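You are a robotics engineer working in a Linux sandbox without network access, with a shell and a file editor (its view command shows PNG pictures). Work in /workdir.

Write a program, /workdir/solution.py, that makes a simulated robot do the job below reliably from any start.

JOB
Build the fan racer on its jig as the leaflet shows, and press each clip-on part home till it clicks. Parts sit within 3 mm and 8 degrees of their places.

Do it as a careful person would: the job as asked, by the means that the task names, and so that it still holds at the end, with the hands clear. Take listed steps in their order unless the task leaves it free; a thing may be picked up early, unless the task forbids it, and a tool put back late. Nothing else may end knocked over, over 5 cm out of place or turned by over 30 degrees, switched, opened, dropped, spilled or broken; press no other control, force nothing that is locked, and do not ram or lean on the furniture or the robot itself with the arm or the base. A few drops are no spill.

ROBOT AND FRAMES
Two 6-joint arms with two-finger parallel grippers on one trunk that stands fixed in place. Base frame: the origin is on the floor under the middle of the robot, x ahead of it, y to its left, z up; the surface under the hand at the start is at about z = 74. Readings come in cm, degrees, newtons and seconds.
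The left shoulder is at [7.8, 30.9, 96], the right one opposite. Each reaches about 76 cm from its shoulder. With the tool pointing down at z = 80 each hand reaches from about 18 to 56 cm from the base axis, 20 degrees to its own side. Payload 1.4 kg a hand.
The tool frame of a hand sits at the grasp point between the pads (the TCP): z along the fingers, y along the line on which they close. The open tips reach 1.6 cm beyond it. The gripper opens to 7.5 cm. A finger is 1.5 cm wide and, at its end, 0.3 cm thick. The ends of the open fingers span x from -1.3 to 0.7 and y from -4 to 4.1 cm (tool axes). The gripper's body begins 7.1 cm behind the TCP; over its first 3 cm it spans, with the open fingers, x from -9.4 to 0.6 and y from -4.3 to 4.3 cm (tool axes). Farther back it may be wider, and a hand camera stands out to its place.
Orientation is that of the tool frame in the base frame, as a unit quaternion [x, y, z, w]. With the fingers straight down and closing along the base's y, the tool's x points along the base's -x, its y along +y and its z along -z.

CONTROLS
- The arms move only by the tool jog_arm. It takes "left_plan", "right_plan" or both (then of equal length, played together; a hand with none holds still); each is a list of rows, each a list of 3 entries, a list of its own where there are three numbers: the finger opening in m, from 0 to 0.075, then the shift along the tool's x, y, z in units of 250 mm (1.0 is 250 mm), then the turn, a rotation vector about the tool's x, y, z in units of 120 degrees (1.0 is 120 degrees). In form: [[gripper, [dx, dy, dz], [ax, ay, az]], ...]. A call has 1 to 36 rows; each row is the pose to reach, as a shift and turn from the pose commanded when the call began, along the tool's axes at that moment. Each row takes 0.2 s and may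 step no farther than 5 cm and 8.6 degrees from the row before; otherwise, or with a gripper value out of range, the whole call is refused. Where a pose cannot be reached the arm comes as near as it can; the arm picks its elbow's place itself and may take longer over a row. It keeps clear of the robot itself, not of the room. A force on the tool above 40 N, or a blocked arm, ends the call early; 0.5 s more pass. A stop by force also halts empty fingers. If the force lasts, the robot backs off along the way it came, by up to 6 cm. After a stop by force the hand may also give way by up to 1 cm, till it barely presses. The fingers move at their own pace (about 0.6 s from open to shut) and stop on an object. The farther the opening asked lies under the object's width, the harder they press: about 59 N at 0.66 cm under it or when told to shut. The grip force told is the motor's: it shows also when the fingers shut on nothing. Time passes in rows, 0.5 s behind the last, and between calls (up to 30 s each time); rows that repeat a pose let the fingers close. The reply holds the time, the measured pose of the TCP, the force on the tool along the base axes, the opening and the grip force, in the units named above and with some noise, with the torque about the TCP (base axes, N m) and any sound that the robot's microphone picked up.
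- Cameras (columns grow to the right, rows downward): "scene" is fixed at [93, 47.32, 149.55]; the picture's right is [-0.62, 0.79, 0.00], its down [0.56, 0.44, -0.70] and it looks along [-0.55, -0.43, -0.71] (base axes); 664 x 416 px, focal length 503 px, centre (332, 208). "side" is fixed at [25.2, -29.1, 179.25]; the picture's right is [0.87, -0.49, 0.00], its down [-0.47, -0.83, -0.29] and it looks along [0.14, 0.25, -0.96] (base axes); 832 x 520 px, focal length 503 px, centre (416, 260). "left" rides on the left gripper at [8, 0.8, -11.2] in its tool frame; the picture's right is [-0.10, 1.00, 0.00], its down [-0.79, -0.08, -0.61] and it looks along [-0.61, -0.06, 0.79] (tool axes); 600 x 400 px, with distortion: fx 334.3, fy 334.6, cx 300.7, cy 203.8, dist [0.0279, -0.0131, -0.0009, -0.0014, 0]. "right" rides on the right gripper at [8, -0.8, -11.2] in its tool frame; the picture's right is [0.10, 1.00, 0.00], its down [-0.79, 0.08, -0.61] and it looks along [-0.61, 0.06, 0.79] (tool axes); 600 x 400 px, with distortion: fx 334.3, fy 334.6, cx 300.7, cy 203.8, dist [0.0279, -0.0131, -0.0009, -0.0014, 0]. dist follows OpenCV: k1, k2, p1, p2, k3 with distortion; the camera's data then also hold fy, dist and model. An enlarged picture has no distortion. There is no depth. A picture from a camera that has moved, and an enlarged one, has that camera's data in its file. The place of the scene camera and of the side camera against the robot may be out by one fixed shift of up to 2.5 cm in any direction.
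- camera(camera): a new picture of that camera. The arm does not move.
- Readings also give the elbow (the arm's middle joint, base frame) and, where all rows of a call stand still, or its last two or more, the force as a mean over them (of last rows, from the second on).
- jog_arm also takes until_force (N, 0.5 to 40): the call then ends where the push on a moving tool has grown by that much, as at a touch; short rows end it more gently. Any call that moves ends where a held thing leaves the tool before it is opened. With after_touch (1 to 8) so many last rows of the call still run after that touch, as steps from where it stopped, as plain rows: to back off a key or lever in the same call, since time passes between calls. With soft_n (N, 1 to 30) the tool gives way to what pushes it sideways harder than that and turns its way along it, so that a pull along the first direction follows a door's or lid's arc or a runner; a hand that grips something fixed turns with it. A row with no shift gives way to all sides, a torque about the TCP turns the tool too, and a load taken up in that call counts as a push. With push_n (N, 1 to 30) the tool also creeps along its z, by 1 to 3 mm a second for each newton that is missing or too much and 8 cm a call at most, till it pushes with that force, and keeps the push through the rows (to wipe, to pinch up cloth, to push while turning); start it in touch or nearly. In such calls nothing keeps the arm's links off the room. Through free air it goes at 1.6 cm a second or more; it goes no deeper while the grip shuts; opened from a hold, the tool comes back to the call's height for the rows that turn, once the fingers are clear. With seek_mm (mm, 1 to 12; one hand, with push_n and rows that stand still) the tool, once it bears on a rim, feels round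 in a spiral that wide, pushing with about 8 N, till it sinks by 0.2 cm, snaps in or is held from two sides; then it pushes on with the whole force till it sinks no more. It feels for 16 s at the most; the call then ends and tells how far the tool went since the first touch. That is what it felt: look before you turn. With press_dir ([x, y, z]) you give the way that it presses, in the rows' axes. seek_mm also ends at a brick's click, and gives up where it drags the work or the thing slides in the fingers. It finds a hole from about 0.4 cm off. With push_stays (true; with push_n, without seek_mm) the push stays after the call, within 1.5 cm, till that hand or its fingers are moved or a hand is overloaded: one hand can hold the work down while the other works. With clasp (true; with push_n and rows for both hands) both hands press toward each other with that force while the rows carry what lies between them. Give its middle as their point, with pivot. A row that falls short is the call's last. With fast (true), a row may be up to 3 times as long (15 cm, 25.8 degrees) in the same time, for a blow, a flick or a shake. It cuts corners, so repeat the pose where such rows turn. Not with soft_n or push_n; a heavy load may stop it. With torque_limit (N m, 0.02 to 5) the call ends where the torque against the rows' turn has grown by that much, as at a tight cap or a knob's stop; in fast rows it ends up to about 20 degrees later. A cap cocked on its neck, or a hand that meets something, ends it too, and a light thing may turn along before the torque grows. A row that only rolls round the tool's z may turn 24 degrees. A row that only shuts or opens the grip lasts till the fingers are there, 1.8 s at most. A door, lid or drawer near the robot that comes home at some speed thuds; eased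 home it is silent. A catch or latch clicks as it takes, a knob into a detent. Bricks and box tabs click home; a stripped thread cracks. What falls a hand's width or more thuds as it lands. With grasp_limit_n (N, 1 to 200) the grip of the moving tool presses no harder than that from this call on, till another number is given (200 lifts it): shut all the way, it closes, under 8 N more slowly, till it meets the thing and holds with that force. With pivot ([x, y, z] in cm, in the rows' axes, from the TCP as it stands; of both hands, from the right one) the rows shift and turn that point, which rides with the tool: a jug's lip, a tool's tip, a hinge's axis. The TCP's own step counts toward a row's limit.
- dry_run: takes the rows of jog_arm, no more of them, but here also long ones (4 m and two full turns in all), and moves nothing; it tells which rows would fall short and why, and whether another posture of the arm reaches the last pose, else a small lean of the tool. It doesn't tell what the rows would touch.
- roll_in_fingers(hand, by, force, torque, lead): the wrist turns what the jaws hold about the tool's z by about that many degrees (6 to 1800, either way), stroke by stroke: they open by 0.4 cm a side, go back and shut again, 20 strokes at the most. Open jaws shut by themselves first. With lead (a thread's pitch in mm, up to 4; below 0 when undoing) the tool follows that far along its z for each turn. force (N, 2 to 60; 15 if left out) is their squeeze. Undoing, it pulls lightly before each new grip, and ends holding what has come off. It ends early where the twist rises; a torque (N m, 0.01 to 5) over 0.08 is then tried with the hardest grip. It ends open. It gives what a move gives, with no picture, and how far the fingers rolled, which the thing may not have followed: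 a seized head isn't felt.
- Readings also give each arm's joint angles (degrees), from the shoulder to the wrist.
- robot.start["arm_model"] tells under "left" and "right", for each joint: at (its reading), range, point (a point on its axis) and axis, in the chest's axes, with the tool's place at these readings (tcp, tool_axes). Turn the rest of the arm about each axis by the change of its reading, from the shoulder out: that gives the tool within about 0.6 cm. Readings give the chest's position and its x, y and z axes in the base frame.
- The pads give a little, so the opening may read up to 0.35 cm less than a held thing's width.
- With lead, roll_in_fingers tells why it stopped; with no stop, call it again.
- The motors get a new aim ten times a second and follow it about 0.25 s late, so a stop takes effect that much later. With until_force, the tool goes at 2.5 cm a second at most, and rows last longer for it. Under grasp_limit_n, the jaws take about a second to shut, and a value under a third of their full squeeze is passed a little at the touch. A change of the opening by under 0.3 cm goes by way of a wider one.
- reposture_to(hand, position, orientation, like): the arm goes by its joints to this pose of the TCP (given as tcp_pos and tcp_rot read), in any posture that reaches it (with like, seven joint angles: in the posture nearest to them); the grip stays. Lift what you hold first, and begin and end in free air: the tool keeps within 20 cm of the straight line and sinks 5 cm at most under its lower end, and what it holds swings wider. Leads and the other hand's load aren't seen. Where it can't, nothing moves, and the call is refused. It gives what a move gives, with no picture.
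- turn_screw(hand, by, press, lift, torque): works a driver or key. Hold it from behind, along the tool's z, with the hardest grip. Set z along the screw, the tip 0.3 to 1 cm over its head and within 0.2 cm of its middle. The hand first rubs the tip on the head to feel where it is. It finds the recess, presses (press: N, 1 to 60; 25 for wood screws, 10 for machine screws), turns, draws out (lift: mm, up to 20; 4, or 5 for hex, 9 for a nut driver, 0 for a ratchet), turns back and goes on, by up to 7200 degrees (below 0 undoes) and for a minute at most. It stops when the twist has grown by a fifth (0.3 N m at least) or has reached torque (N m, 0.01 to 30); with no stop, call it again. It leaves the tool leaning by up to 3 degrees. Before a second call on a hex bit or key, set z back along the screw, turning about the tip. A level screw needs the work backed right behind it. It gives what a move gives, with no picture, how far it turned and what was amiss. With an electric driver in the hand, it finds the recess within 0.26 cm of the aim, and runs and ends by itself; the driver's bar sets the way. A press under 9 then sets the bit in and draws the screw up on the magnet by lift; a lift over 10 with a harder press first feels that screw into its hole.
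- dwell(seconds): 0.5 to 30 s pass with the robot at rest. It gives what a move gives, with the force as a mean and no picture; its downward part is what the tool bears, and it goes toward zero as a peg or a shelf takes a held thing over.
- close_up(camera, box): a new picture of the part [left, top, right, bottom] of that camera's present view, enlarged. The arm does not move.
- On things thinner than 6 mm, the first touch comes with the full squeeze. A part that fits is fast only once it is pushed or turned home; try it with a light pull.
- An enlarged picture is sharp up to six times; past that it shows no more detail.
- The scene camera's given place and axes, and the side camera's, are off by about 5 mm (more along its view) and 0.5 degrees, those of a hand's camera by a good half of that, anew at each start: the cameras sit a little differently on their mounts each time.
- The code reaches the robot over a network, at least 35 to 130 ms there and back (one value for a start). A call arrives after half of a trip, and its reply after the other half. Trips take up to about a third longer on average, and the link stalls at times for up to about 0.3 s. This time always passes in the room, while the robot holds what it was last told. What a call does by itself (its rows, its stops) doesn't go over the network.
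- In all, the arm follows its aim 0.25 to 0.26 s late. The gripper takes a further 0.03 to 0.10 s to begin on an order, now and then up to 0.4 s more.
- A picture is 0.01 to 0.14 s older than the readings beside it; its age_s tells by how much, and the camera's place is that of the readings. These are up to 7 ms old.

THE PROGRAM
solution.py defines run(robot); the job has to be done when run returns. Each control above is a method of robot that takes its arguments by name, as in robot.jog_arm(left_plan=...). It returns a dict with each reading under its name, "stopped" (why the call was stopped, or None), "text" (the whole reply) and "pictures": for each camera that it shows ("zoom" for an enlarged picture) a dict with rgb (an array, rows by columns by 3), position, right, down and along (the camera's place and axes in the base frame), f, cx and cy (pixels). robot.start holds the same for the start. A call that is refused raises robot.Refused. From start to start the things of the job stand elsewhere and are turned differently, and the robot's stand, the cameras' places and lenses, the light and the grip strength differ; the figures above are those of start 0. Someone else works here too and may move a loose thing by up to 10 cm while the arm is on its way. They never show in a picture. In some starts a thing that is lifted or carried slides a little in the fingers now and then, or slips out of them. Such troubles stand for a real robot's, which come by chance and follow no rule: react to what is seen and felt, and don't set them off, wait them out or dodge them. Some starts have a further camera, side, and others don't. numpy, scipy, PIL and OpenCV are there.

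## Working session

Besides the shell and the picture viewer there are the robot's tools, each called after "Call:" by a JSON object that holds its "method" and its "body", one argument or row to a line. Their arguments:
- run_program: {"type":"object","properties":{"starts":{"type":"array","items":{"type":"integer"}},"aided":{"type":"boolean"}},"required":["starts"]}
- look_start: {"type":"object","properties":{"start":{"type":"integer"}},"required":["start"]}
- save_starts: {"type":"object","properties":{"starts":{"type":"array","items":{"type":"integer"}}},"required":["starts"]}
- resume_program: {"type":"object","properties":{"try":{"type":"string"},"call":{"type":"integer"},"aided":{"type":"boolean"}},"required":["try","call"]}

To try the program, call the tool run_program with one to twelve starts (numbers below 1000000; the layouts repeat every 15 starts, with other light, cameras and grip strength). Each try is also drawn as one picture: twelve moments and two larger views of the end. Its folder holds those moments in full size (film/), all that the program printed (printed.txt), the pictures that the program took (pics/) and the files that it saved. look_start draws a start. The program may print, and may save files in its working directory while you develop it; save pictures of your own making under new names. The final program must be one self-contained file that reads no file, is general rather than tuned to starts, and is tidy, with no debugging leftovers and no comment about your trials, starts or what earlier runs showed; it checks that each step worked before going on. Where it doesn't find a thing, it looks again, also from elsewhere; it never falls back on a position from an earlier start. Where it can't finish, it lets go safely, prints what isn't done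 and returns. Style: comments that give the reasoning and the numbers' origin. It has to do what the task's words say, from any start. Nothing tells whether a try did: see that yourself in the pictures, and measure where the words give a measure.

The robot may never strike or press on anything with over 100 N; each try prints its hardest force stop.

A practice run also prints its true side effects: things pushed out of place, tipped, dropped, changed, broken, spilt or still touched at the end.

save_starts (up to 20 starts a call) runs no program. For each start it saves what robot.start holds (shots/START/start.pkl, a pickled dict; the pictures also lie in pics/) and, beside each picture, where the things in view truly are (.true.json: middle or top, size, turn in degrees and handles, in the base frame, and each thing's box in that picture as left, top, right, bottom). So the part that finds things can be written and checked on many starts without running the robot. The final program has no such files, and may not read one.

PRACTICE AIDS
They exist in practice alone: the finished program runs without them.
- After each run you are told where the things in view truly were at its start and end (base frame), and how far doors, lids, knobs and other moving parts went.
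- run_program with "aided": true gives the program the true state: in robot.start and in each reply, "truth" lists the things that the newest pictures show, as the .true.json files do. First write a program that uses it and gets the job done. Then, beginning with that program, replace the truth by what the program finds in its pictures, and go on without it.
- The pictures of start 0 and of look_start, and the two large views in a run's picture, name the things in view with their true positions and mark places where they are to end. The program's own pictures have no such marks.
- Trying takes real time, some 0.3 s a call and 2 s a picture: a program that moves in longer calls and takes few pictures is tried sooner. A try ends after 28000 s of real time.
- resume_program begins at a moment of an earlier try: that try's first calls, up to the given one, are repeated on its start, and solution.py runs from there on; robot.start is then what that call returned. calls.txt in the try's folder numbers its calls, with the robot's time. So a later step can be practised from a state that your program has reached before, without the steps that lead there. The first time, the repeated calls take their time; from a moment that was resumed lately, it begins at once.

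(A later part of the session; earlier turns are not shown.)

```bash
cd /workdir && W=260 dev/lgy.sh 032_start71 12 16 60; cat dev/setup.py | head -80; cat src/f_find.py
```

```text
STEP 12 clamp t=1368
 take right cost 8.8 w 1.80/4.1 weak 1.7 tilt 47 [.83 .16 1] [.71 .05 0] g1.7/59 off .16 sup .74 ih -.06,.19,.14 196
 in (-.05,.06) F0:.01,.11,.37 HOME 199
 jump .01,-.05,.03 end .77 accept .14 .6
 touch clamp right .5 at [-0.  0.  3.] z [-.1  .5 -.9] .01,.03,.03 <snap, pop> F3:.07,-.15,-.19 F6:.09,-.23,-.33 202
 touch pylon left 8.3 at [-2.   1.7  4. ] z [ .6  .6 -.5] -.04,-.01,.13 <snap> F3:.20,-.41,-.25 204
STEP 13 propeller t=1482
 aside guard
 take right cost 12.0 w 1.18/3.5 weak 1.4 tilt 18 [.60 .04 1] [.70 .08 0] g1.1/56 off .09 sup .56 ih -.03,.11,.11 211
 (noslid .78>.79 .30 2) jump 0,.02,-.02 set down at [ -9. -20.   0.] tilt 0 sup .64 -.1,.3,-.5° -.23,-.34,.03 213
 gauge .40 -.1,.7,.1° .05,-.10,.02 217
 take right cost 17.2 w 2.45/3.1 weak 4.5 tilt 26 [.63 .05 0] [.67 .06 0] g2.21/35 off .11 sup .54 ih -.03,.03,-.05 220
   (astray 1.69) [-11.  65.  69.  19.  72.  22.] [-0.   2.6 -.5 -2.3 -.2 -1.9]
 touch clamp left 3.0 at [-0.  0.  3.] z [ .6  .6 -.5] 0,.01,-.03 -.09,-.03,-.27 <STOP stopped in row 2 (left hand): the arm was blocked (hand on something outside); the command t=1613.9> .15,.21,.42 .05,.06,.15 -.08,-.02,-.23 -.09,-.01,-.28 holds [.1 .3 5.1] 
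 in h.24 <regain> h.26 (-.11,-.05) (.07,.03) <snap> F0:.10,-.04,.10 HOME 228
 jump .10,-.05,.04 helper -.10,-.03,-.33 [0.  1.  4.5] end .77 accept .05 1.0
STEP 14 fin t=1660
 take right cost 12.9 w .20/2.5 weak 1.0 tilt 12 [.59 .02 0] [.68 .02 0] g.14/58 off .08 sup .69 ih .06,0,.06 234
 jump -.15,.15,.41 set down at [-10.  -3.   0.] tilt 0 sup .53 .1,-.0,-.1° -.27,-.03,.01 236
 take right cost 7.4 w 3.28/5.6 weak 2.7 tilt 30 [.74 .09 1] [.71 .05 0] g3.19/56 off .11 sup .71 ih .02,-.02,.20 239
 in (-.03,0) <snap> F0:-.04,-.19,.14 HOME 242
 jump .05,0,.05 end .66 accept .16 1.1
STEP 15 guard t=1766
 inspect guard 3 views sup .37 margin .12 at [-10.4 -15.4   .6] tilt 90 246
 askew [99, 99, 99, 99, 99, 99, 99, 99, 99, 99, 21, 99, 27]
 take right cost 9.5 w 1.18/2.6 weak 2.2 tilt 69 [.47 .05 1] [.42 .03 1] g.41/0 off .11 TR fingers didn't shut on the guard as they should 248 
 askew [99, 99, 99, 99, 99, 99, 99, 99, 99, 99, 26, 99, 28]
 take right cost 13.7 w 1.18/2.6 weak 2.4 tilt 74 [.47 .02 1] [.48 .03 1] g.43/0 off .13 TR fingers didn't shut on the guard as they should 252 
 inspect guard 3 views sup .38 margin .09 at [ -9.4 -16.8   .6] tilt 90 255
 askew [99, 99, 99, 99, 99, 99, 99, 99, 99, 99, 26, 99, 29]
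 take right cost 14.4 w 1.18/2.6 weak 4.2 tilt 69 [.46 .01 0] [.41 .04 0] g.53/0 off .07 TR fingers didn't shut on the guard as they should 257 
 askew [99, 99, 99, 99, 99, 99, 99, 99, 99, 99, 29, 99, 29]
 take right cost 13.9 w 1.18/2.7 weak 2.4 tilt 63 [.46 .08 0] [.46 .08 1] g.41/0 off .10 TR fingers didn't shut on the guard as they should 261 
 inspect guard 3 views sup .37 margin .09 at [ -8.2 -17.6   .6] tilt 90 264
 askew [99, 99, 99, 99, 99, 99, 99, 99, 99, 99, 29, 99, 32]
 take right cost 16.9 w 1.18/2.6 weak 4.9 tilt 74 [.47 .04 1] [.48 .03 0] g.31/0 off .13 TR fingers didn't shut on the guard as they should 266 
 askew [99, 99, 99, 99, 99, 99, 99, 99, 99, 99, 30, 99, 32]
 take right cost 18.0 w 1.18/2.6 weak 2.0 tilt 66 [.46 .07 0] [.43 .07 0] g.41/0 off .10 TR fingers didn't shut on the guard as they should 270 
 askew [99, 99, 99, 99, 99, 99, 99, 99, 99, 99, 31, 99, 32]
 take right cost 18.9 w 1.18/2.6 weak 6.3 tilt 69 [.46 .07 0] [.41 .05 1] g.46/0 off .13 TR fingers didn't shut on the guard as they should 274 
 askew [99, 99, 99, 99, 99, 99, 99, 99, 99, 99, 35, 99, 32]
 take right cost 17.3 w 1.18/3.0 weak 4.0 tilt 63 [.44 .07 0] [.45 .06 0] g.34/0 off .12 TR fingers didn't shut on the guard as they should 278 
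 askew [99, 99, 99, 99, 99, 99, 99, 99, 99, 99, 35, 99, 36]
 take right cost 23.3 w 1.18/2.6 weak 8.9 tilt 69 [.46 .02 0] [.43 .06 0] g.41/0 off .12 TR fingers didn't shut on the guard as they should 282 
 askew [99, 99, 99, 99, 99, 99, 99, 99, 99, 99, 36, 99, 36]
 take right cost 24.0 w 1.18/2.6 weak 4.0 tilt 66 [.46 .07 0] [.44 .04 0] g.38/0 off .28 TR fingers didn't shut on the guard as they should 286 
 askew [99, 99, 99, 99, 99, 99, 99, 99, 99, 99, 39, 99, 38]
 take right cost 22.9 w 1.18/2.6 weak 6.1 tilt 63 [.45 .06 0] [.45 .07 0] <regain> TR fingers don't get to the guard 290 
exec(open('dev/lib.py').read()); exec(open('dev/fake.py').read())
W={**pickle.load(open('dev/founda.pkl','rb')),**pickle.load(open('dev/foundb.pkl','rb'))}
Bench.log=staticmethod(lambda *a,**k:None)
import os
def G(kind,_c={}):
    f=f'/tmp/grasps_{kind}.pkl'
    if kind not in _c:
        if not os.path.exists(f): pickle.dump(Grasps(kind).__dict__,open(f,'wb'))
        g=Grasps.__new__(Grasps); g.__dict__=pickle.load(open(f,'rb')); _c[kind]=g
    return _c[kind]
def scene(s,upto=0,dx=0,dy=0):
    b=fakebench(s); b.grasps_of=G; M0=b.mat; D=shift(dx,dy,0); b.lay_out(D@M0); M=b.mat
    b.leaflet=M@W[s][0] if s in W else M@shift(21,0,-1.2); g=b.ground()
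    for t in truths(s):
        k=kindof(t['name']); T=D@tpose(t,M0)
        if t['tilt'] and k not in('motor','propeller'): T=moved(T,-g.clearance(apply(T,SHAPES[k].hull),0)*EZ)
        b.parts.append(Part(k,KINDS[k].righted(T))); b.parts[-1].sure=True
    for step in range(upto):
        p=next(p for p in b.parts if p.kind==STEPS[step][0] and p.step is None); p.node,p.step=Node(b.seat(step)),step
    return b

# ---------------------------------------------------------------------------------------------
# Finding the mat, the leaflet and the parts by their colours and outlines.
# ---------------------------------------------------------------------------------------------
def level_grid(xs, ys, z):
    return np.stack(np.meshgrid(xs, ys, [z], indexing="ij"), -1)[:, :, 0]


def find_mat(picture):
    """Roughly where a fixed camera sees the mat: where a rectangle of its size covers most green and least wood."""
    view, places, found = View(picture, Node(camera_pose(picture))), level_grid(np.arange(10, 100, 0.5), np.arange(-75, 75, 0.5), MAT_Z), []
    for cast_ in ((0, 0, 0), (0.1, -0.1, 0), (-0.07, 0.08, 0)):       # plain, warm and cold light
        odds = paint_odds(view.rgb, cast_)
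        seen = cv2.remap(odds[..., MAT] - odds[..., WOOD], view.pixels(places).astype(np.float32), None, cv2.INTER_LINEAR)
        merit = cv2.blur(seen, tuple(int(4 * half) for half in MAT_HALF[::-1]), borderType=cv2.BORDER_CONSTANT)
        found.append((merit.max(), shift(*places.reshape(-1, 3)[merit.argmax()])))
    return max(found, key=lambda pair: pair[0])


class Clues:
    """What each spot of a view says for (up to 1) or against (down to -1) a part of each paint being there,
    rather than the mat, the table or the chassis. Hidden spots and those of known parts say nothing."""
    CELL = 2

    def __init__(self, view, fixed, known=()):
        self.view, grid = view, view.grid(self.CELL)
        self.rays = view.rays(grid.reshape(-1, 2))
        behind = cast(view.eye.T[:3, 3], self.rays, view.solids(fixed))[2].reshape(grid.shape[:2])
        like = paint_likes(view.colours(grid), view.tint)
        like[..., ROOM] = (like[..., [ROOM, STEEL, WHITE, BLACK]] * (1, 0.6, 1, 0.25)).max(-1)     # the floor is grey, the robot black
        behind[behind < 0] = ROOM
        ground = np.zeros(behind.shape, np.float32)
        for paint in np.unique(behind):     # the model's edges may be a spot off
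            ground = np.maximum(ground, like[..., paint] * cv2.dilate((behind == paint).astype(np.uint8), np.ones((3, 3))))
        other = 0.2 * like.max(-1)
        says = (like - (ground + 0.4 * other)[..., None]) / (like + (ground + other)[..., None])
        says[..., CHROME] = 0       # it mirrors the mat
        self.says, self.open = np.moveaxis(says, -1, 0)[:HIDDEN].astype(np.float16), np.ones(behind.shape, bool)
        border = np.pad(np.zeros(np.subtract(behind.shape, 2), bool), 1, constant_values=True)
        self.hush(border | (behind == HIDDEN))
        for thing in known:
            self.cover(thing)

    def hush(self, spots):
        spots = cv2.dilate(spots.astype(np.uint8), np.ones((3, 3))) > 0
        self.says[:, spots], self.open[spots] = 0, False

    def cover(self, thing):
        self.hush((cast(self.view.eye.T[:3, 3], self.rays, [(thing.shape, thing.node.T)])[1] == 0).reshape(self.open.shape))

    def spots(self, points):
        """The rows and columns of some points; the border takes all that lie outside."""
        at = np.clip(self.view.pixels(points) / self.CELL, 0, np.array(self.open.shape[::-1]) - 1).astype(int)
        return at[..., 1], at[..., 0]

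    def worth(self, point, radius):
        """How well it shows what lies round a point."""
        distance = norm(self.view.eye.T[:3, 3] - point)
        return self.open[self.spots(point + radius * ALL_ROUND * (1, 1, 0.5))].mean() ** 2 * min(self.view.f / distance / 14, 1)

    def judge(self, shape, point, blur):
        """A function that tells for some poses near a point how many square cm speak for the shape and how many it covers."""
        middles, paints, areas = shape.skin
        view, used, (height, width) = self.view, np.unique(paints), self.open.shape
        sigma = blur * view.f / norm(view.eye.T[:3, 3] - point) / self.CELL
        maps = np.array([cv2.GaussianBlur(self.says[p].astype(np.float32), (0, 0), sigma) for p in used])
        maps[:, [0, -1]] = maps[:, :, [0, -1]] = 0
        layer, maps = (np.searchsorted(used, paints) * height * width).astype(np.int32), maps.ravel()
        lens = np.array([[view.f, 0, view.centre[0]], [0, view.f, view.centre[1]], [0, 0, self.CELL]]) @ inv(view.eye.T)[:3]
        points = np.c_[middles, np.ones(len(middles))].T.astype(np.float32)

        def rate(poses):
            u, v, depth = ((lens @ poses).astype(np.float32).reshape(-1, 4) @ points).reshape(len(poses), 3, -1).swapaxes(0, 1)
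            spot = layer + np.clip(v / depth, 0, height - 1).astype(np.int32) * width + np.clip(u / depth, 0, width - 1).astype(np.int32)
            to_eye = unit(((view.eye.T[:3, 3] - poses[:, :3, 3])[:, None] @ poses[:, :3, :3])[:, 0] - shape.middle)
            near = np.exp(30 * (to_eye @ ALL_ROUND.T - 1)).astype(np.float32)
            shown = near / near.sum(1, keepdims=True) @ areas
            return (shown * maps[spot]).sum(1), shown.sum(1)
        return rate


def mean_say(clues, points, paint):
    """What the views that see them say on the whole about a paint at some points."""
    total, count = 0, 0.3
    for clue in clues:
        spots = clue.spots(points)
        weight = clue.open[spots] * np.minimum(35 / norm(points - clue.view.eye.T[:3, 3], axis=-1), 1) ** 2
        total, count = total + weight * clue.says[paint][spots], count + weight
    return total / count


def find_leaflet(clues, mat):
    """The leaflet's pose, from where its white lower margin ends on the table; None if that isn't seen."""
    xs, ys = np.arange(15, 36, 0.25), np.arange(-48, 48, 0.25)
    white = mean_say(clues, apply(mat, level_grid(xs, ys, TABLE_Z - MAT_Z)), WHITE).astype(np.float32)
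    found = []
    for yaw in np.arange(-16, 16.1, 0.5):
        x, y, _ = np.moveaxis(apply(turn(EZ, -yaw), level_grid(np.arange(-36, 37) / 4, np.arange(-100, 101) / 4, 0)), -1, 0)
        inside, around = (x > 0) & (x < 2) & (np.abs(y) < 21), (x > -1.5) & (x < 2) & (np.abs(y) < 24)
        merit = cv2.filter2D(white, -1, (inside / inside.sum() - (around ^ inside) / (around ^ inside).sum()).astype(np.float32),
                             borderType=cv2.BORDER_CONSTANT)
        row, column = np.unravel_index(merit.argmax(), merit.shape)
        found.append((merit.max(), mat @ shift(xs[row], ys[column], TABLE_Z - MAT_Z) @ turn(EZ, yaw)))
    merit, T = max(found, key=lambda pair: pair[0])
    return T if merit > 0.6 else None


def patches(clues, places, paint):
    """The patches of a paint among a grid of places, largest first, each as its points."""
    heat = cv2.blur(mean_say(clues, places, paint).astype(np.float32), (2, 2))
    count, labels = cv2.connectedComponents(cv2.dilate((heat > 0.12).astype(np.uint8), np.ones((3, 3))))
    found = [places[(labels == k) & (heat > 0.12)] for k in range(1, count)]
    return sorted(found, key=len, reverse=True)[:8]


def best_clues(clues, point, radius, count):
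    """The few views that show a place best, from directions that differ."""
    worths, chosen = np.array([clue.worth(point, radius) for clue in clues]), []
    directions = unit([clue.view.eye.T[:3, 3] - point for clue in clues])
    least = 0.2 * worths.max()
    while len(chosen) < count and worths.max() > least:
        best = worths.argmax()
        chosen.append(clues[best])
        worths *= 1 - 0.5 * np.exp(12 * (directions @ directions[best] - 1))
        worths[best] = 0
    return chosen


def is_gone(clues, thing):
    """Whether two views that have a good sight of a thing's place show the bare ground there, and none shows the thing."""
    centre = apply(thing.node.T, thing.shape.middle)
    says = [np.divide(*clue.judge(thing.shape, centre, 0.25)(thing.node.T[None]))[0]
            for clue in clues if clue.worth(centre, thing.shape.radius) > 0.35]
    return len(says) > 1 and max(says) < -0.3


CUBE = np.array([pose(R) for R in Rotation.create_group("O").as_matrix()])
FAINT = -0.12       # the least share that is worth a closer look: the ground blurs into a thin part


class Search:
    """Tries a shape in many poses on a patch, and breeds those that the clues speak for."""

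    def __init__(self, kind, clues, patch, ground, rng):
        self.kind, self.ground, self.rng = KINDS[kind], ground, rng
        self.shape = shape = SHAPES[kind]
        self.point, count = patch.mean(0), 900
        self.clues = best_clues(clues, self.point, min(shape.radius, 3), 4)
        self.merit, self.share, self.poses = -np.inf, -1, []
        if not self.clues:
            return
        # Most parts stand upright or lean a little; some lie on another side.
        poses = np.where(rng.random((count, 1, 1)) < 0.6, np.eye(4), rng.choice(CUBE, count))
        poses = self.turned(poses, rng.normal(0, 0.35, (count, 3)) * (rng.random((count, 1)) < 0.4))
        poses = self.turned(poses, rng.uniform(-np.pi, np.pi, (count, 1)) * EZ)
        middles, paints, _ = shape.skin
        anchors = (rng.choice(middles[paints == self.kind.paint], count) - shape.middle) * rng.random((count, 1)) ** 0.5 + shape.middle
        poses[:, :3, 3] = rng.choice(patch, count) - (poses[:, :3, :3] @ anchors[..., None])[..., 0]
        poses = self.rested(poses)
        for blur, kept, step, rounds in ((0.4, 30, 1.0, 3), (0.25, 12, 0.45, 4), (0.15, 5, 0.2, 5)):
            self.judges = [clue.judge(shape, self.point, blur) for clue in self.clues]
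            poses = self.distinct(poses, self.rate(poses)[0], kept)
            for _ in range(rounds):
                poses = self.bred(poses, step)
        merits, areas = self.rate(poses)
        self.poses, self.merit, self.share = poses[np.argsort(-merits)], merits.max(), merits.max() / areas[merits.argmax()]

    def rate(self, poses):
        """The clues' mean verdict, less a little for lying askew and for floating or sinking, and all for being off the table."""
        merit, area = np.mean([judge(poses) for judge in self.judges], 0)
        askew = np.minimum(np.arccos(np.clip(np.abs(poses[:, 2, :3]).max(1), 0, 1)) / 0.15, 1) + (poses[:, 2, 2] < 0.7)
        off = self.ground.height(poses[:, :3, :3] @ self.shape.middle + poses[:, :3, 3]) < TABLE_Z - 1
        return merit - area * (0.015 * askew + 0.06 * np.minimum(np.abs(self.heights(poses)), 2) + off), area

    def heights(self, poses):
        points = np.vstack([self.shape.skin[0][::3], self.shape.hull[::len(self.shape.hull) // 50 + 1]])
        return self.ground.clearance(points @ poses[:, :3, :3].swapaxes(1, 2) + poses[:, None, :3, 3], 0)

    def rested(self, poses, which=1):
        poses[:, 2, 3] -= self.heights(poses) * which
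        return poses

    def turned(self, poses, vectors):
        """Each pose turned about the shape's middle."""
        new = poses.copy()
        new[:, :3, :3] = Rotation.from_rotvec(vectors).as_matrix() @ poses[:, :3, :3]
        new[:, :3, 3] += (poses[:, :3, :3] - new[:, :3, :3]) @ self.shape.middle
        return new

    def distinct(self, poses, merits, count):
        poses, kept = poses[np.argsort(-merits)], []
        while len(poses) and len(kept) < count:
            kept.append(poses[0])
            poses = poses[norm((poses - poses[0])[:, :3], axis=(1, 2)) > 0.6]
        return np.array(kept)

    def bred(self, poses, step, brood=14):
        young, rng = np.repeat(poses, brood, 0), self.rng
        size = step * rng.uniform(0.3, 1.3, (len(young), 1))
        size[::brood] = 0
        young = self.turned(young, rng.normal(0, 0.3, (len(young), 3)) * size * np.where(rng.random(size.shape) < 0.5, 1, EZ))
        young[:, :3, 3] += rng.normal(0, 0.5, (len(young), 3)) * size
        young = self.rested(young, (rng.random(len(young)) < 0.75) & (size[:, 0] > 0))
        return young[self.rate(young)[0].reshape(-1, brood).argmax(1) + brood * np.arange(len(poses))]

    def rivals(self):
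        """The best pose, and those others that the colours can hardly tell from it: it may be the other way round."""
        best, about = self.poses[0], shift(*self.shape.middle)
        turned = np.vstack([self.poses, self.rested(best @ about @ CUBE @ inv(about))])
        for step in (0.3, 0.2):
            turned = self.bred(turned, step, 8)
        merits, areas = self.rate(turned)
        kept = []
        for k in np.argsort(-merits):
            if merits[k] > merits.max() - 0.13 * areas[k] and not any(self.kind.same(turned[k], T) for T in kept):
                kept.append(turned[k])
        return [self.kind.righted(T) for T in kept[:8]]


class Verdict:
    """The pose of a part that some close views bear out best, the share of its edges that they show there
    (support), and by how much it beats the next best way that the part might lie (margin)."""

    def __init__(self, search, views, others):
        self.search, self.views, self.others = search, views, others
        tried = [self.fitted(T) for T in search.rivals()]
        for _ in range(3):      # the colours may leave a leaning part some ten degrees off, too far for the edges to pull it in
            best = self.ranked(tried)[0]
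            if best.support < 0.35:
                tried += [self.fitted(T) for T in search.turned(np.array([best.T] * 6), search.rng.normal(0, 0.15, (6, 3)))]
            for spin in (0, 180, 180):      # the pylon's two ends differ by only 4 mm of wall, so each way round needs as good a start
                tried.append(self.fitted(self.ranked(tried)[0].T @ turn(EZ, spin)))
        best, *rest = self.ranked(tried)
        self.T, self.support = search.kind.righted(best.T), best.support
        self.margin = min((best.score - other.score for other in rest if not search.kind.same(other.T, best.T)), default=1)

    def fitted(self, T):
        thing = Thing(self.search.shape, Node(T, 0.3, 8))
        support, _, weight = Fit(self.views, self.others + [thing], (0.35, 0.18, 0.08)).support(thing)
        merit, area = self.search.rate(thing.node.T[None])
        return SimpleNamespace(T=thing.node.T, support=support, weight=weight, merit=merit[0], area=area[0])

    def ranked(self, tried):
        """Edges that are found speak for a pose and missing ones against it (some 15 % are found by chance);
        its colours count too, and so does standing upright."""
        weight, area = (max(np.mean([getattr(t, name) for t in tried]), 1e-6) for name in ("weight", "area"))
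        for t in tried:
            upright = self.search.kind.righted(t.T)[2, 2] > 0.7
            t.score = (t.support - 0.15) * t.weight / weight + 0.5 * t.merit / area + 0.08 * upright
        return sorted(tried, key=lambda t: -t.score)


def identify(clues, places, kinds, ground, rng, shunned=()):
    """Finds as many as it can of some parts among a grid of places, as pairs of kind and pose. Parts of one
    colour vie for the patches: the pairing that explains most wins. Shunned are pairs of a kind and a point."""
    kinds, found, least = list(kinds), [], 0.1
    while kinds:
        seen = {paint: patches(clues, places, paint) for paint in {KINDS[kind].paint for kind in kinds}}
        searches = [(kind, Search(kind, clues, patch, ground, rng)) for kind in dict.fromkeys(kinds) for patch in seen[KINDS[kind].paint]]
        taken, waiting = [], set()
        for kind, search in sorted(searches, key=lambda pair: -pair[1].merit):
            if search.share < least or kind not in kinds or kind in waiting:
                continue
            shape, T = search.shape, search.kind.righted(search.poses[0])
            centre = apply(T, shape.middle)
            if any(kind == other and norm(centre - point) < 2.5 for other, point in shunned):
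                continue
            if any(norm(centre - point) < 0.7 * (shape.radius + radius) for point, radius in taken):
                waiting.add(kind)       # it is tried again without what has been explained
                continue
            taken.append((centre, shape.radius))
            found.append((kind, T))
            kinds.remove(kind)
            for clue in clues:
                clue.cover(Thing(shape, T))
        if not taken and least == FAINT:
            break
        least = least if taken else FAINT
    return found
```

```bash
cd /workdir && python3 dev/w.py 032_start68 4 400 74 75 81 101 108 111 129 143 191 200 210 214 230 233 239 255 258 261 266 279 && cat dev/w.py
```

```text
import sys,glob,cv2
sys.path.insert(0,'/workdir/dev'); from mont import mont
a=sys.argv[1:]; d=f'/workdir/runs/{a[0]}'; cols,w=int(a[1]),int(a[2]); ims=[]
for x in a[3:]:
    n,k=(x.split('.')+['1'])[:2]; f=glob.glob(f'{d}/**/w{int(n):03d}_{k}.jpg',recursive=True) or glob.glob(f'{d}/**/w{int(n):03d}_0.jpg',recursive=True)
    ims.append(cv2.imread(f[0]))
mont(ims,cols,w,w*2//3,labels=a[3:])
```

View /workdir/dev/v.png

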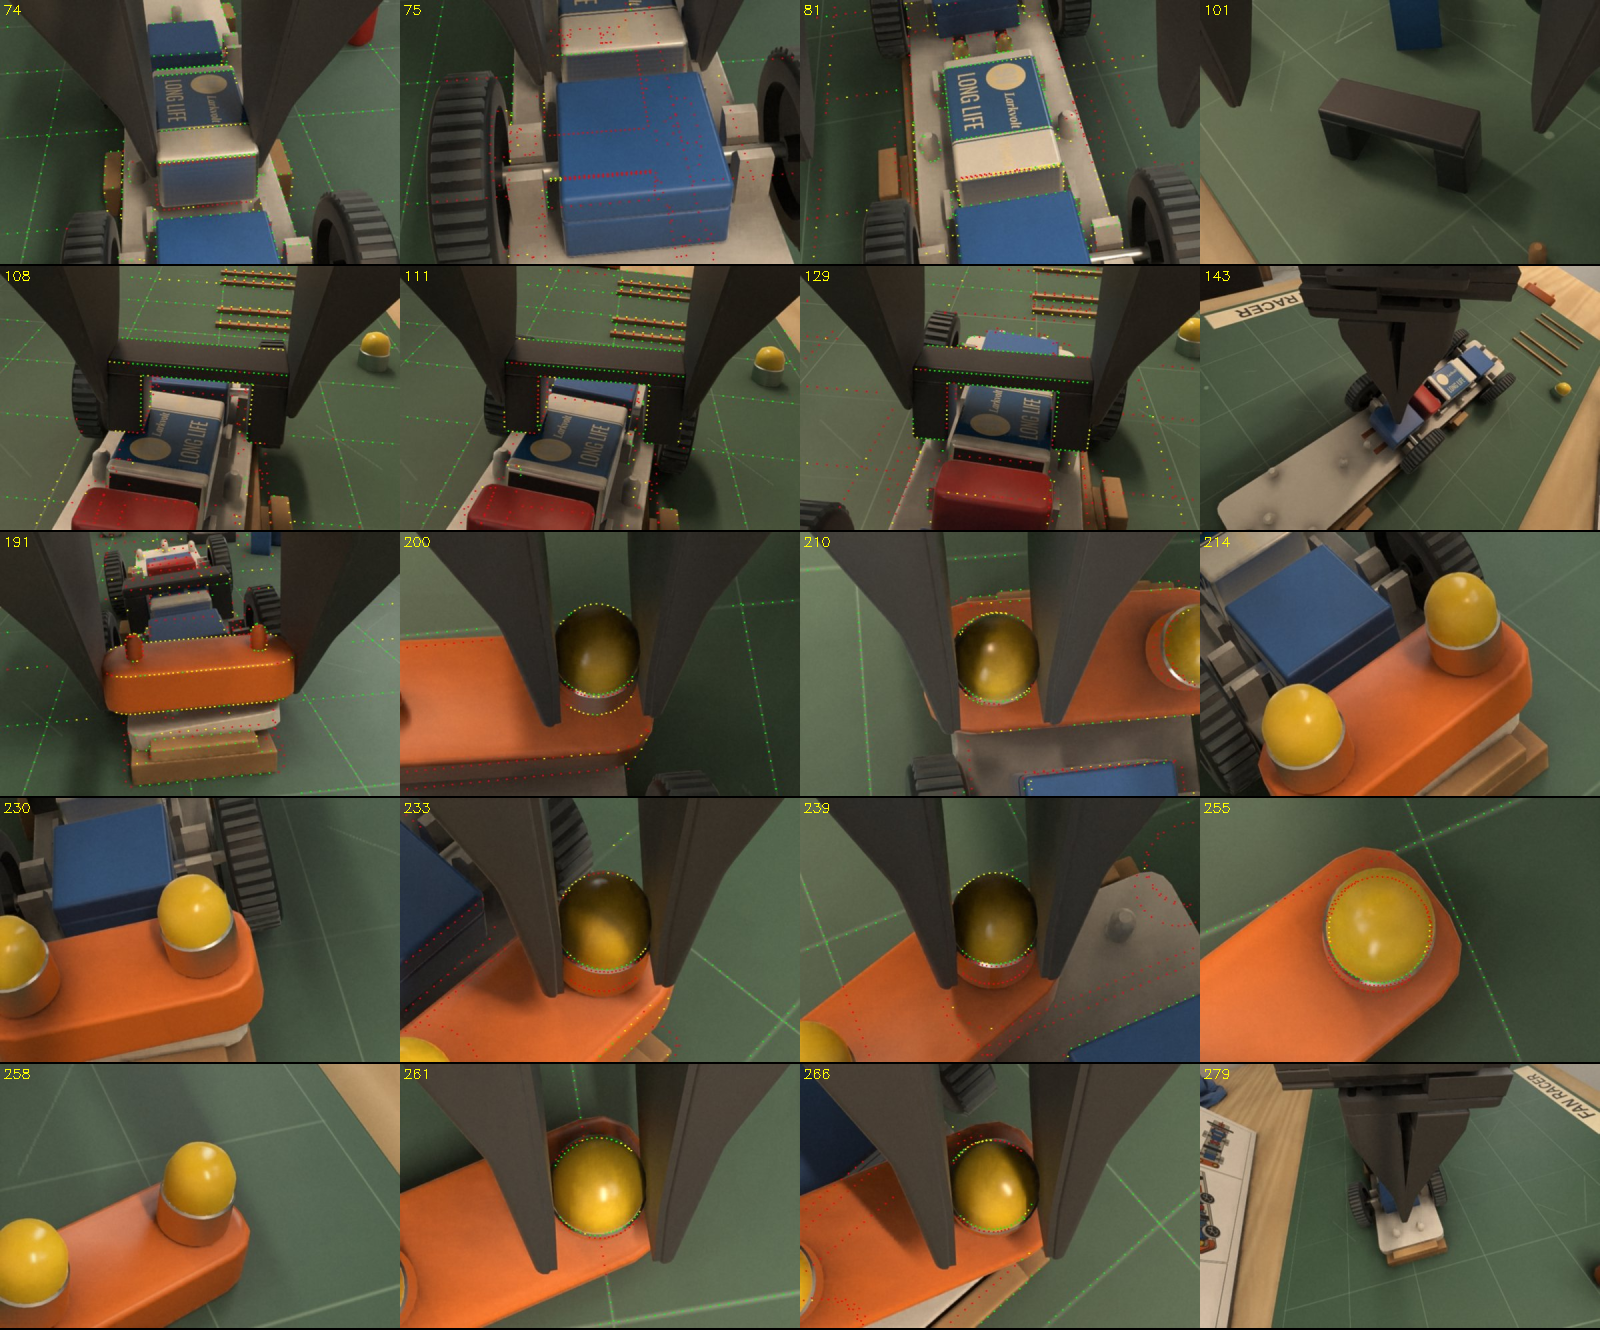

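```bash
cd /workdir && grep -ho "F0:[^ ]* \(F[0-9]*:[^ ]* \)*snug [^ ]*" runs/03[0-2]_start*/log.txt runs/02[89]_start*/log.txt 2>/dev/null | head -80; ls runs/032_start68; grep -n -i "chassis" runs/032_start68/*.txt | grep -v log.txt | cut -c1-300 | head; sed -n 1,120p src/d_arm.py | head -5; grep -n "def push" -A32 src/d_arm.py; grep -n "CHASSIS\|def jig\|MAT_SHAPE" -A0 src/b_models.py
```

```text
F0:0.05,-0.10,-0.06 snug -0.38,-0.24,-0.06
F0:-0.00,0.03,0.09 snug 0.21,-0.01,0.01
F0:0.04,-0.03,0.01 snug -0.44,-0.11,-0.03
F0:0.10,-0.16,0.60 F3:0.15,-0.19,0.15 snug 0.33,-0.28,-0.06
F0:-0.04,-0.02,-0.04 snug -0.49,-0.02,-0.32
F0:0.08,-0.05,0.03 snug 0.33,-0.10,-0.15
F0:0.06,0.06,-0.03 snug -0.34,-0.01,-0.03
F0:0.01,-0.06,-0.05 snug 0.27,-0.24,-0.08
F0:-0.04,-0.00,0.04 snug -0.51,-0.04,-0.11
F0:-0.02,-0.18,-0.08 snug 0.23,-0.20,-0.28
F0:-0.00,-0.06,0.21 snug -0.59,-0.15,0.01
F0:0.05,-0.19,0.04 snug 0.20,-0.27,0.02
F0:0.01,-0.01,-0.03 snug -0.51,-0.05,-0.27
F0:-0.03,-0.03,0.11 snug -0.55,-0.17,-0.01
F0:0.06,-0.15,0.08 snug 0.28,-0.22,-0.09
F0:-0.00,0.04,0.18 snug -0.69,-0.02,-0.01
F0:0.05,-0.13,0.15 snug 0.32,-0.22,0.12
F0:0.06,0.03,0.04 snug -0.55,0.03,-0.15
F0:0.05,-0.09,-0.11 snug 0.29,-0.13,-0.21
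F0:-0.09,0.01,0.01 snug -0.50,-0.15,-0.07
F0:0.00,-0.15,-0.07 snug 0.27,-0.22,-0.24
F0:-0.01,0.03,0.05 snug -0.64,0.01,-0.14
F0:0.07,-0.01,-0.06 snug 0.26,-0.20,-0.20
F0:0.02,-0.16,-0.17 snug 0.22,-0.21,-0.39
F0:0.11,-0.14,0.41 snug 0.39,-0.26,0.35
F0:-0.14,-0.07,0.38 snug 0.06,-0.14,0.24
F0:-0.16,0.04,0.43 snug 0.07,0.01,0.28
F0:-0.16,-0.05,0.38 snug 0.07,-0.19,0.24
F0:-0.00,-0.06,0.40 snug 0.18,-0.16,0.23
F0:-0.12,-0.15,0.37 snug 0.04,-0.22,0.22
F0:-0.07,-0.12,0.33 snug 0.14,-0.18,0.22
F0:0.10,-0.13,-0.05 snug 0.31,-0.20,-0.18
F0:-0.14,0.14,0.12 snug 0.29,-0.01,-0.19
F0:0.05,-0.20,0.07 snug 0.31,-0.19,-0.05
F0:0.10,-0.23,0.51 F3:0.09,-0.25,0.54 F6:0.08,-0.31,0.50 snug 0.23,-0.31,0.36
F0:-0.01,-0.06,0.05 snug 0.22,-0.06,-0.15
F0:0.06,-0.09,0.05 snug 0.35,-0.22,-0.03
F0:0.06,0.03,0.06 snug -0.35,-0.11,-0.05
F0:0.06,-0.13,-0.01 snug 0.33,-0.17,-0.21
F0:0.20,0.52,0.40 F3:0.13,0.43,0.36 snug -0.22,0.46,0.10
F0:0.14,0.21,0.48 F3:0.10,0.19,0.35 snug -0.20,0.29,0.13
F0:0.18,0.56,0.49 F3:0.23,0.46,0.37 snug -0.12,0.57,0.15
F0:0.09,0.47,0.36 snug -0.24,0.49,0.20
F0:0.20,-0.08,-0.01 snug -0.14,0.03,-0.23
F0:-0.01,-0.01,-0.07 snug 0.30,-0.03,-0.21
F0:0.06,-0.11,-0.11 snug -0.32,-0.22,-0.09
F0:0.07,-0.18,0.08 snug 0.22,-0.35,0.05
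F0:0.00,-0.07,0.00 snug -0.45,-0.20,-0.18
F0:0.10,-0.16,-0.04 snug 0.28,-0.22,-0.25
F0:-0.01,0.01,-0.07 snug -0.36,-0.08,-0.05
F0:-0.02,-0.06,0.04 snug 0.30,-0.22,-0.01
F0:-0.00,-0.02,0.04 snug -0.48,-0.08,-0.20
F0:0.05,-0.08,-0.14 snug 0.33,-0.14,-0.31
F0:0.03,0.05,0.05 snug -0.56,-0.16,-0.09
F0:0.00,0.00,0.18 snug -0.48,-0.15,-0.03
F0:-0.01,-0.14,0.05 snug 0.23,-0.23,-0.05
F0:-0.00,-0.05,0.01 snug -0.48,-0.13,-0.17
F0:-0.06,-0.16,-0.08 snug 0.19,-0.18,-0.17
F0:0.02,-0.07,0.14 snug -0.65,-0.29,0.06
F0:0.00,-0.11,-0.02 snug 0.28,-0.14,-0.19
F0:0.00,-0.05,0.01 snug -0.63,-0.06,-0.25
F0:0.09,-0.08,-0.02 snug 0.26,-0.14,-0.22
F0:0.29,-0.05,0.04 snug -0.32,-0.12,-0.33
F0:0.08,-0.18,-0.08 snug 0.30,-0.21,-0.24
F0:0.02,-0.04,-0.05 snug -0.33,-0.07,-0.04
F0:-0.04,-0.01,0.01 snug -0.64,-0.18,-0.22
F0:-0.03,-0.05,0.10 snug -0.62,-0.24,-0.00
F0:-0.13,-0.21,0.27 snug 0.14,-0.38,0.25
F0:0.03,0.00,0.43 F3:0.07,-0.04,0.45 F6:0.20,-0.06,0.15 snug -0.58,-0.11,-0.01
F0:-0.03,0.01,0.03 snug 0.16,-0.06,0.01
F0:-0.04,-0.10,0.00 snug -0.73,-0.09,-0.23
F0:0.19,-0.12,-0.12 snug 0.36,-0.17,-0.23
F0:-0.08,0.02,0.25 snug -0.65,-0.17,0.04
F0:0.01,-0.08,0.03 snug 0.27,-0.16,-0.13
F0:0.02,-0.04,-0.02 snug -0.67,-0.22,-0.17
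F0:-0.11,-0.17,0.07 snug 0.11,-0.22,-0.06
F0:-0.09,-0.03,0.01 snug -0.71,-0.05,-0.22
F0:-0.02,0.03,0.08 snug 0.18,-0.12,-0.10
F0:0.03,0.07,-0.06 snug -0.76,-0.11,-0.49
F0:0.00,-0.19,-0.06 snug 0.24,-0.25,-0.21
calls.txt
film
film.png
log.txt
pics
printed.txt
solution.py
w001_0.jpg
w002_0.jpg
w003_0.jpg
w004_0.jpg
w005_0.jpg
w006_0.jpg
w007_0.jpg
w008_0.jpg
w009_0.jpg
w010_0.jpg
w011_0.jpg
w012_0.jpg
w013_0.jpg
w014_0.jpg
w015_0.jpg
w016_0.jpg
w017_0.jpg
w018_0.jpg
w019_0.jpg
w020_0.jpg
w021_0.jpg
w022_0.jpg
w023_0.jpg
w023_1.jpg
w024_0.jpg
w024_1.jpg
w025_0.jpg
w025_1.jpg
w026_0.jpg
w026_1.jpg
w027_0.jpg
w027_1.jpg
w028_0.jpg
w028_1.jpg
w029_0.jpg
w029_1.jpg
w030_0.jpg
w030_1.jpg
w031_0.jpg
w031_1.jpg
w032_0.jpg
w032_1.jpg
w033_0.jpg
w033_1.jpg
w034_0.jpg
w034_1.jpg
w035_0.jpg
w035_1.jpg
w036_0.jpg
w036_1.jpg
w037_0.jpg
w037_1.jpg
w038_0.jpg
w038_1.jpg
w039_0.jpg
w039_1.jpg
w040_0.jpg
w040_1.jpg
w041_0.jpg
w041_1.jpg
w042_0.jpg
w042_1.jpg
w043_0.jpg
w043_1.jpg
w044_0.jpg
w044_1.jpg
w045_0.jpg
w045_1.jpg
w046_0.jpg
w046_1.jpg
w047_0.jpg
w047_1.jpg
w048_0.jpg
w048_1.jpg
w049_0.jpg
w049_1.jpg
w050_0.jpg
w050_1.jpg
w051_0.jpg
w051_1.jpg
w052_0.jpg
w052_1.jpg
w053_0.jpg
w053_1.jpg
w054_0.jpg
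w054_1.jpg
w055_0.jpg
w055_1.jpg
w056_0.jpg
w056_1.jpg
w057_0.jpg
w057_1.jpg
w058_0.jpg
w058_1.jpg
w059_0.jpg
w059_1.jpg
w060_0.jpg
w060_1.jpg
w061_0.jpg
w061_1.jpg
w062_0.jpg
w062_1.jpg
w063_0.jpg
w063_1.jpg
w064_0.jpg
w064_1.jpg
w065_0.jpg
w065_1.jpg
w066_0.jpg
w066_1.jpg
w067_0.jpg
w067_1.jpg
w068_0.jpg
w068_1.jpg
w069_0.jpg
w069_1.jpg
w070_0.jpg
w070_1.jpg
w071_0.jpg
w071_1.jpg
w072_0.jpg
w072_1.jpg
w073_0.jpg
w073_1.jpg
w074_0.jpg
w074_1.jpg
w075_0.jpg
w075_1.jpg
w076_0.jpg
w076_1.jpg
w077_0.jpg
w077_1.jpg
w078_0.jpg
w079_0.jpg
w080_0.jpg
w081_0.jpg
w081_1.jpg
w081_2.jpg
w082_0.jpg
w082_1.jpg
w083_0.jpg
w083_1.jpg
w084_0.jpg
w084_1.jpg
w085_0.jpg
w085_1.jpg
w086_0.jpg
w086_1.jpg
w087_0.jpg
w087_1.jpg
w088_0.jpg
w088_1.jpg
w089_0.jpg
w089_1.jpg
w090_0.jpg
w090_1.jpg
w091_0.jpg
w091_1.jpg
w092_0.jpg
w092_1.jpg
w093_0.jpg
w093_1.jpg
w094_0.jpg
w094_1.jpg
w095_0.jpg
w095_1.jpg
w096_0.jpg
w096_1.jpg
w097_0.jpg
w097_1.jpg
w098_0.jpg
w098_1.jpg
w099_0.jpg
w100_0.jpg
w101_0.jpg
w101_1.jpg
w102_0.jpg
w102_1.jpg
w103_0.jpg
w103_1.jpg
w104_0.jpg
w104_1.jpg
w105_0.jpg
w105_1.jpg
w106_0.jpg
w106_1.jpg
w107_0.jpg
w107_1.jpg
w108_0.jpg
w108_1.jpg
w109_0.jpg
w109_1.jpg
w110_0.jpg
w110_1.jpg
w111_0.jpg
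w111_1.jpg
w112_0.jpg
w112_1.jpg
w113_0.jpg
w113_1.jpg
w114_0.jpg
w114_1.jpg
w115_0.jpg
w115_1.jpg
w116_0.jpg
w116_1.jpg
w117_0.jpg
w117_1.jpg
w118_0.jpg
w118_1.jpg
w119_0.jpg
w119_1.jpg
w120_0.jpg
w120_1.jpg
w121_0.jpg
w121_1.jpg
w122_0.jpg
w122_1.jpg
w123_0.jpg
w123_1.jpg
w124_0.jpg
w124_1.jpg
w125_0.jpg
w125_1.jpg
w126_0.jpg
w126_1.jpg
w127_0.jpg
w127_1.jpg
w128_0.jpg
w128_1.jpg
w129_0.jpg
w129_1.jpg
w130_0.jpg
w130_1.jpg
w131_0.jpg
w131_1.jpg
w132_0.jpg
w133_0.jpg
w134_0.jpg
w135_0.jpg
w136_0.jpg
w137_0.jpg
w138_0.jpg
w139_0.jpg
w140_0.jpg
w141_0.jpg
w142_0.jpg
w143_0.jpg
w144_0.jpg
w144_1.jpg
w145_0.jpg
w145_1.jpg
w146_0.jpg
w146_1.jpg
w147_0.jpg
w147_1.jpg
w148_0.jpg
w148_1.jpg
w149_0.jpg
w149_1.jpg
w150_0.jpg
w150_1.jpg
w151_0.jpg
w151_1.jpg
w152_0.jpg
w152_1.jpg
w153_0.jpg
w153_1.jpg
w154_0.jpg
w154_1.jpg
w155_0.jpg
w155_1.jpg
w156_0.jpg
w156_1.jpg
w157_0.jpg
w157_1.jpg
w158_0.jpg
w158_1.jpg
w159_0.jpg
w159_1.jpg
w160_0.jpg
w160_1.jpg
w161_0.jpg
w161_1.jpg
w162_0.jpg
w162_1.jpg
w163_0.jpg
w163_1.jpg
w164_0.jpg
w164_1.jpg
w165_0.jpg
w165_1.jpg
w166_0.jpg
w166_1.jpg
w167_0.jpg
w167_1.jpg
w168_0.jpg
w168_1.jpg
w169_0.jpg
w169_1.jpg
w170_0.jpg
w170_1.jpg
w171_0.jpg
w171_1.jpg
w172_0.jpg
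w172_1.jpg
w173_0.jpg
w173_1.jpg
w174_0.jpg
w174_1.jpg
w175_0.jpg
w175_1.jpg
w176_0.jpg
w176_1.jpg
w177_0.jpg
w177_1.jpg
w178_0.jpg
w178_1.jpg
w179_0.jpg
w179_1.jpg
w180_0.jpg
w180_1.jpg
w181_0.jpg
w182_0.jpg
w183_0.jpg
w183_1.jpg
w184_0.jpg
w184_1.jpg
w185_0.jpg
w185_1.jpg
w186_0.jpg
w186_1.jpg
w187_0.jpg
w187_1.jpg
w188_0.jpg
w188_1.jpg
w189_0.jpg
w189_1.jpg
w190_0.jpg
w190_1.jpg
w191_0.jpg
w191_1.jpg
w192_0.jpg
w192_1.jpg
w193_0.jpg
w193_1.jpg
w194_0.jpg
w194_1.jpg
w195_0.jpg
w195_1.jpg
w196_0.jpg
w196_1.jpg
w197_0.jpg
w197_1.jpg
w198_0.jpg
w198_1.jpg
w199_0.jpg
w199_1.jpg
w200_0.jpg
w200_1.jpg
w201_0.jpg
w201_1.jpg
w202_0.jpg
w202_1.jpg
w203_0.jpg
w203_1.jpg
w204_0.jpg
w204_1.jpg
w205_0.jpg
w205_1.jpg
w206_0.jpg
w206_1.jpg
w207_0.jpg
w207_1.jpg
w208_0.jpg
w208_1.jpg
w209_0.jpg
w209_1.jpg
w210_0.jpg
w210_1.jpg
w211_0.jpg
w211_1.jpg
w212_0.jpg
w212_1.jpg
w213_0.jpg
w213_1.jpg
w214_0.jpg
w214_1.jpg
w215_0.jpg
w216_0.jpg
w217_0.jpg
w218_0.jpg
w219_0.jpg
w220_0.jpg
w220_1.jpg
w221_0.jpg
w221_1.jpg
w222_0.jpg
w223_0.jpg
w224_0.jpg
w225_0.jpg
w226_0.jpg
w227_0.jpg
w228_0.jpg
w228_1.jpg
w229_0.jpg
w229_1.jpg
w230_0.jpg
w230_1.jpg
w231_0.jpg
w231_1.jpg
w232_0.jpg
w232_1.jpg
w233_0.jpg
w233_1.jpg
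w234_0.jpg
w234_1.jpg
w235_0.jpg
w235_1.jpg
w236_0.jpg
w236_1.jpg
w237_0.jpg
w237_1.jpg
w238_0.jpg
w238_1.jpg
w239_0.jpg
w239_1.jpg
w240_0.jpg
w240_1.jpg
w241_0.jpg
w241_1.jpg
w242_0.jpg
w242_1.jpg
w243_0.jpg
w243_1.jpg
w244_0.jpg
w244_1.jpg
w245_0.jpg
w245_1.jpg
w246_0.jpg
w246_1.jpg
w247_0.jpg
w247_1.jpg
w248_0.jpg
w248_1.jpg
w249_0.jpg
w249_1.jpg
w250_0.jpg
w250_1.jpg
w251_0.jpg
w251_1.jpg
w252_0.jpg
w252_1.jpg
w253_0.jpg
w253_1.jpg
w254_0.jpg
w254_1.jpg
w255_0.jpg
w255_1.jpg
w256_0.jpg
w256_1.jpg
w257_0.jpg
w257_1.jpg
w258_0.jpg
w258_1.jpg
w259_0.jpg
w259_1.jpg
w260_0.jpg
w260_1.jpg
w261_0.jpg
w261_1.jpg
w262_0.jpg
w262_1.jpg
w263_0.jpg
w263_1.jpg
w264_0.jpg
w264_1.jpg
w265_0.jpg
w265_1.jpg
w266_0.jpg
w266_1.jpg
w267_0.jpg
w267_1.jpg
w268_0.jpg
w268_1.jpg
w269_0.jpg
w269_1.jpg
w270_0.jpg
w270_1.jpg
w271_0.jpg
w271_1.jpg
w272_0.jpg
w272_1.jpg
w273_0.jpg
w273_1.jpg
w274_0.jpg
w274_1.jpg
w275_0.jpg
w275_1.jpg
w276_0.jpg
w276_1.jpg
w277_0.jpg
w277_1.jpg
w278_0.jpg
w279_0.jpg
w280_0.jpg
w281_0.jpg
w282_0.jpg
w283_0.jpg
w284_0.jpg
w284_1.jpg
w285_0.jpg
w285_1.jpg
w286_0.jpg
w286_1.jpg
w287_0.jpg
w287_1.jpg
w288_0.jpg
w288_1.jpg
w289_0.jpg
w289_1.jpg
w290_0.jpg
w290_1.jpg
w291_0.jpg
w291_1.jpg
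w292_0.jpg
w292_1.jpg
w293_0.jpg
w293_1.jpg
w294_0.jpg
w294_1.jpg
w295_0.jpg
w295_1.jpg
w296_0.jpg
w296_1.jpg
w297_0.jpg
w297_1.jpg
w298_0.jpg
w298_1.jpg
w299_0.jpg
w299_1.jpg
w300_0.jpg
w300_1.jpg
w301_0.jpg
w301_1.jpg
w302_0.jpg
w302_1.jpg
w303_0.jpg
w303_1.jpg
w304_0.jpg
w304_1.jpg
w305_0.jpg
w305_1.jpg
w306_0.jpg
w306_1.jpg
w307_0.jpg
w307_1.jpg
w308_0.jpg
w308_1.jpg
w309_0.jpg
w309_1.jpg
w310_0.jpg
w310_1.jpg
w311_0.jpg
w311_1.jpg
w312_0.jpg
w312_1.jpg
w313_0.jpg
w313_1.jpg
w314_0.jpg
w314_1.jpg
w315_0.jpg
w315_1.jpg
w316_0.jpg
w316_1.jpg
w317_0.jpg
w317_1.jpg
w318_0.jpg
w318_1.jpg
w319_0.jpg
w319_1.jpg
w320_0.jpg
w320_1.jpg
w321_0.jpg
w321_1.jpg
w322_0.jpg
w322_1.jpg
w323_0.jpg
w323_1.jpg
w324_0.jpg
w324_1.jpg
w325_0.jpg
w325_1.jpg
w326_0.jpg
w326_1.jpg
w327_0.jpg
w327_1.jpg
w328_0.jpg
w328_1.jpg
w329_0.jpg
w329_1.jpg
w330_0.jpg
w330_1.jpg
w331_0.jpg
w331_1.jpg
w332_0.jpg
w332_1.jpg
w333_0.jpg
w333_1.jpg
w334_0.jpg
w334_1.jpg
w335_0.jpg
w335_1.jpg
w336_0.jpg
w337_0.jpg
w338_0.jpg
w339_0.jpg
w340_0.jpg
w341_0.jpg
w342_0.jpg
w342_1.jpg
w343_0.jpg
w343_1.jpg
w344_0.jpg
w344_1.jpg
w345_0.jpg
w345_1.jpg
w346_0.jpg
w346_1.jpg
w347_0.jpg
w347_1.jpg
w348_0.jpg
w348_1.jpg
w349_0.jpg
w349_1.jpg
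w350_0.jpg
w350_1.jpg
w351_0.jpg
w351_1.jpg
w352_0.jpg
w352_1.jpg
w353_0.jpg
w353_1.jpg
w354_0.jpg
w354_1.jpg
w355_0.jpg
w355_1.jpg
w356_0.jpg
w356_1.jpg
w357_0.jpg
w357_1.jpg
w358_0.jpg
w358_1.jpg
w359_0.jpg
w359_1.jpg
w360_0.jpg
w361_0.jpg
w362_0.jpg
w363_0.jpg
w364_0.jpg
w364_1.jpg
w365_0.jpg
w365_1.jpg
w366_0.jpg
w366_1.jpg
w367_0.jpg
w367_1.jpg
w368_0.jpg
w368_1.jpg
w369_0.jpg
w369_1.jpg
w370_0.jpg
w370_1.jpg
w371_0.jpg
w371_1.jpg
w372_0.jpg
w372_1.jpg
w373_0.jpg
w373_1.jpg
w374_0.jpg
w374_1.jpg

# ---------------------------------------------------------------------------------------------
# The arms. Their joints here are: azimuth, shoulder, elbow, wrist pitch, wrist side and roll (degrees).
# ---------------------------------------------------------------------------------------------
# The links' sizes follow from the robot's arm model. The limits keep some degrees from the joints' ends,
274:    def push(self, force, point, rows=2):
275-        """Bears on what the hand touches with a force that acts at a point. Each joint is aimed beyond where it
276-        is by its share of the load; an aim straight beyond the tool would make the soft wrist shove sideways.
277-        An arm with a joint some 9 degrees off its aim counts as blocked, so the force is cut short of that."""
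278-        if self.aimless:
279-            self.regain_aim()
280-        load = np.r_[np.cross(point - self.tool[:3, 3], force), force] / 100
281-        lean, friction = deg(load @ deg(forward(self.side, self.angles)[1]) / STIFFNESS), (LAG[1] - LAG[0]) / 2
282-        lean *= 6.5 / max(np.abs(lean).max(), 6.5)
283-        aim = self.aim_at(self.joints + LAG.mean(0) + lean + np.clip(lean, -friction, friction))
284-        return self.send([nudged(self.aim, gap(aim, self.aim) * k / rows) for k in range(1, rows + 1)])
285-
286-    def grip(self, opening, **options):
287-        """Sets the fingers and waits for them."""
288-        self.opening = float(np.clip(opening, 0, WIDEST))
289-        if self.aimless:
290-            self.regain_aim()
291-        return self.send([self.aim], **options)
170:MAT_SHAPE, CHASSIS_SHAPE = Shape(mat_model()), Shape(chassis_model())
--
174:CHASSIS_ON_MAT = shift(4.52, 0.02, PLATE_Z - MAT_Z) @ turn(EZ, -90)
```

```bash
cd /workdir && python3 dev/w.py 032_start68 3 600 73.0 74.0 75.0 76.0 79.0 80.0 97.0 143.0 363.0
```

```text
(no output)
```

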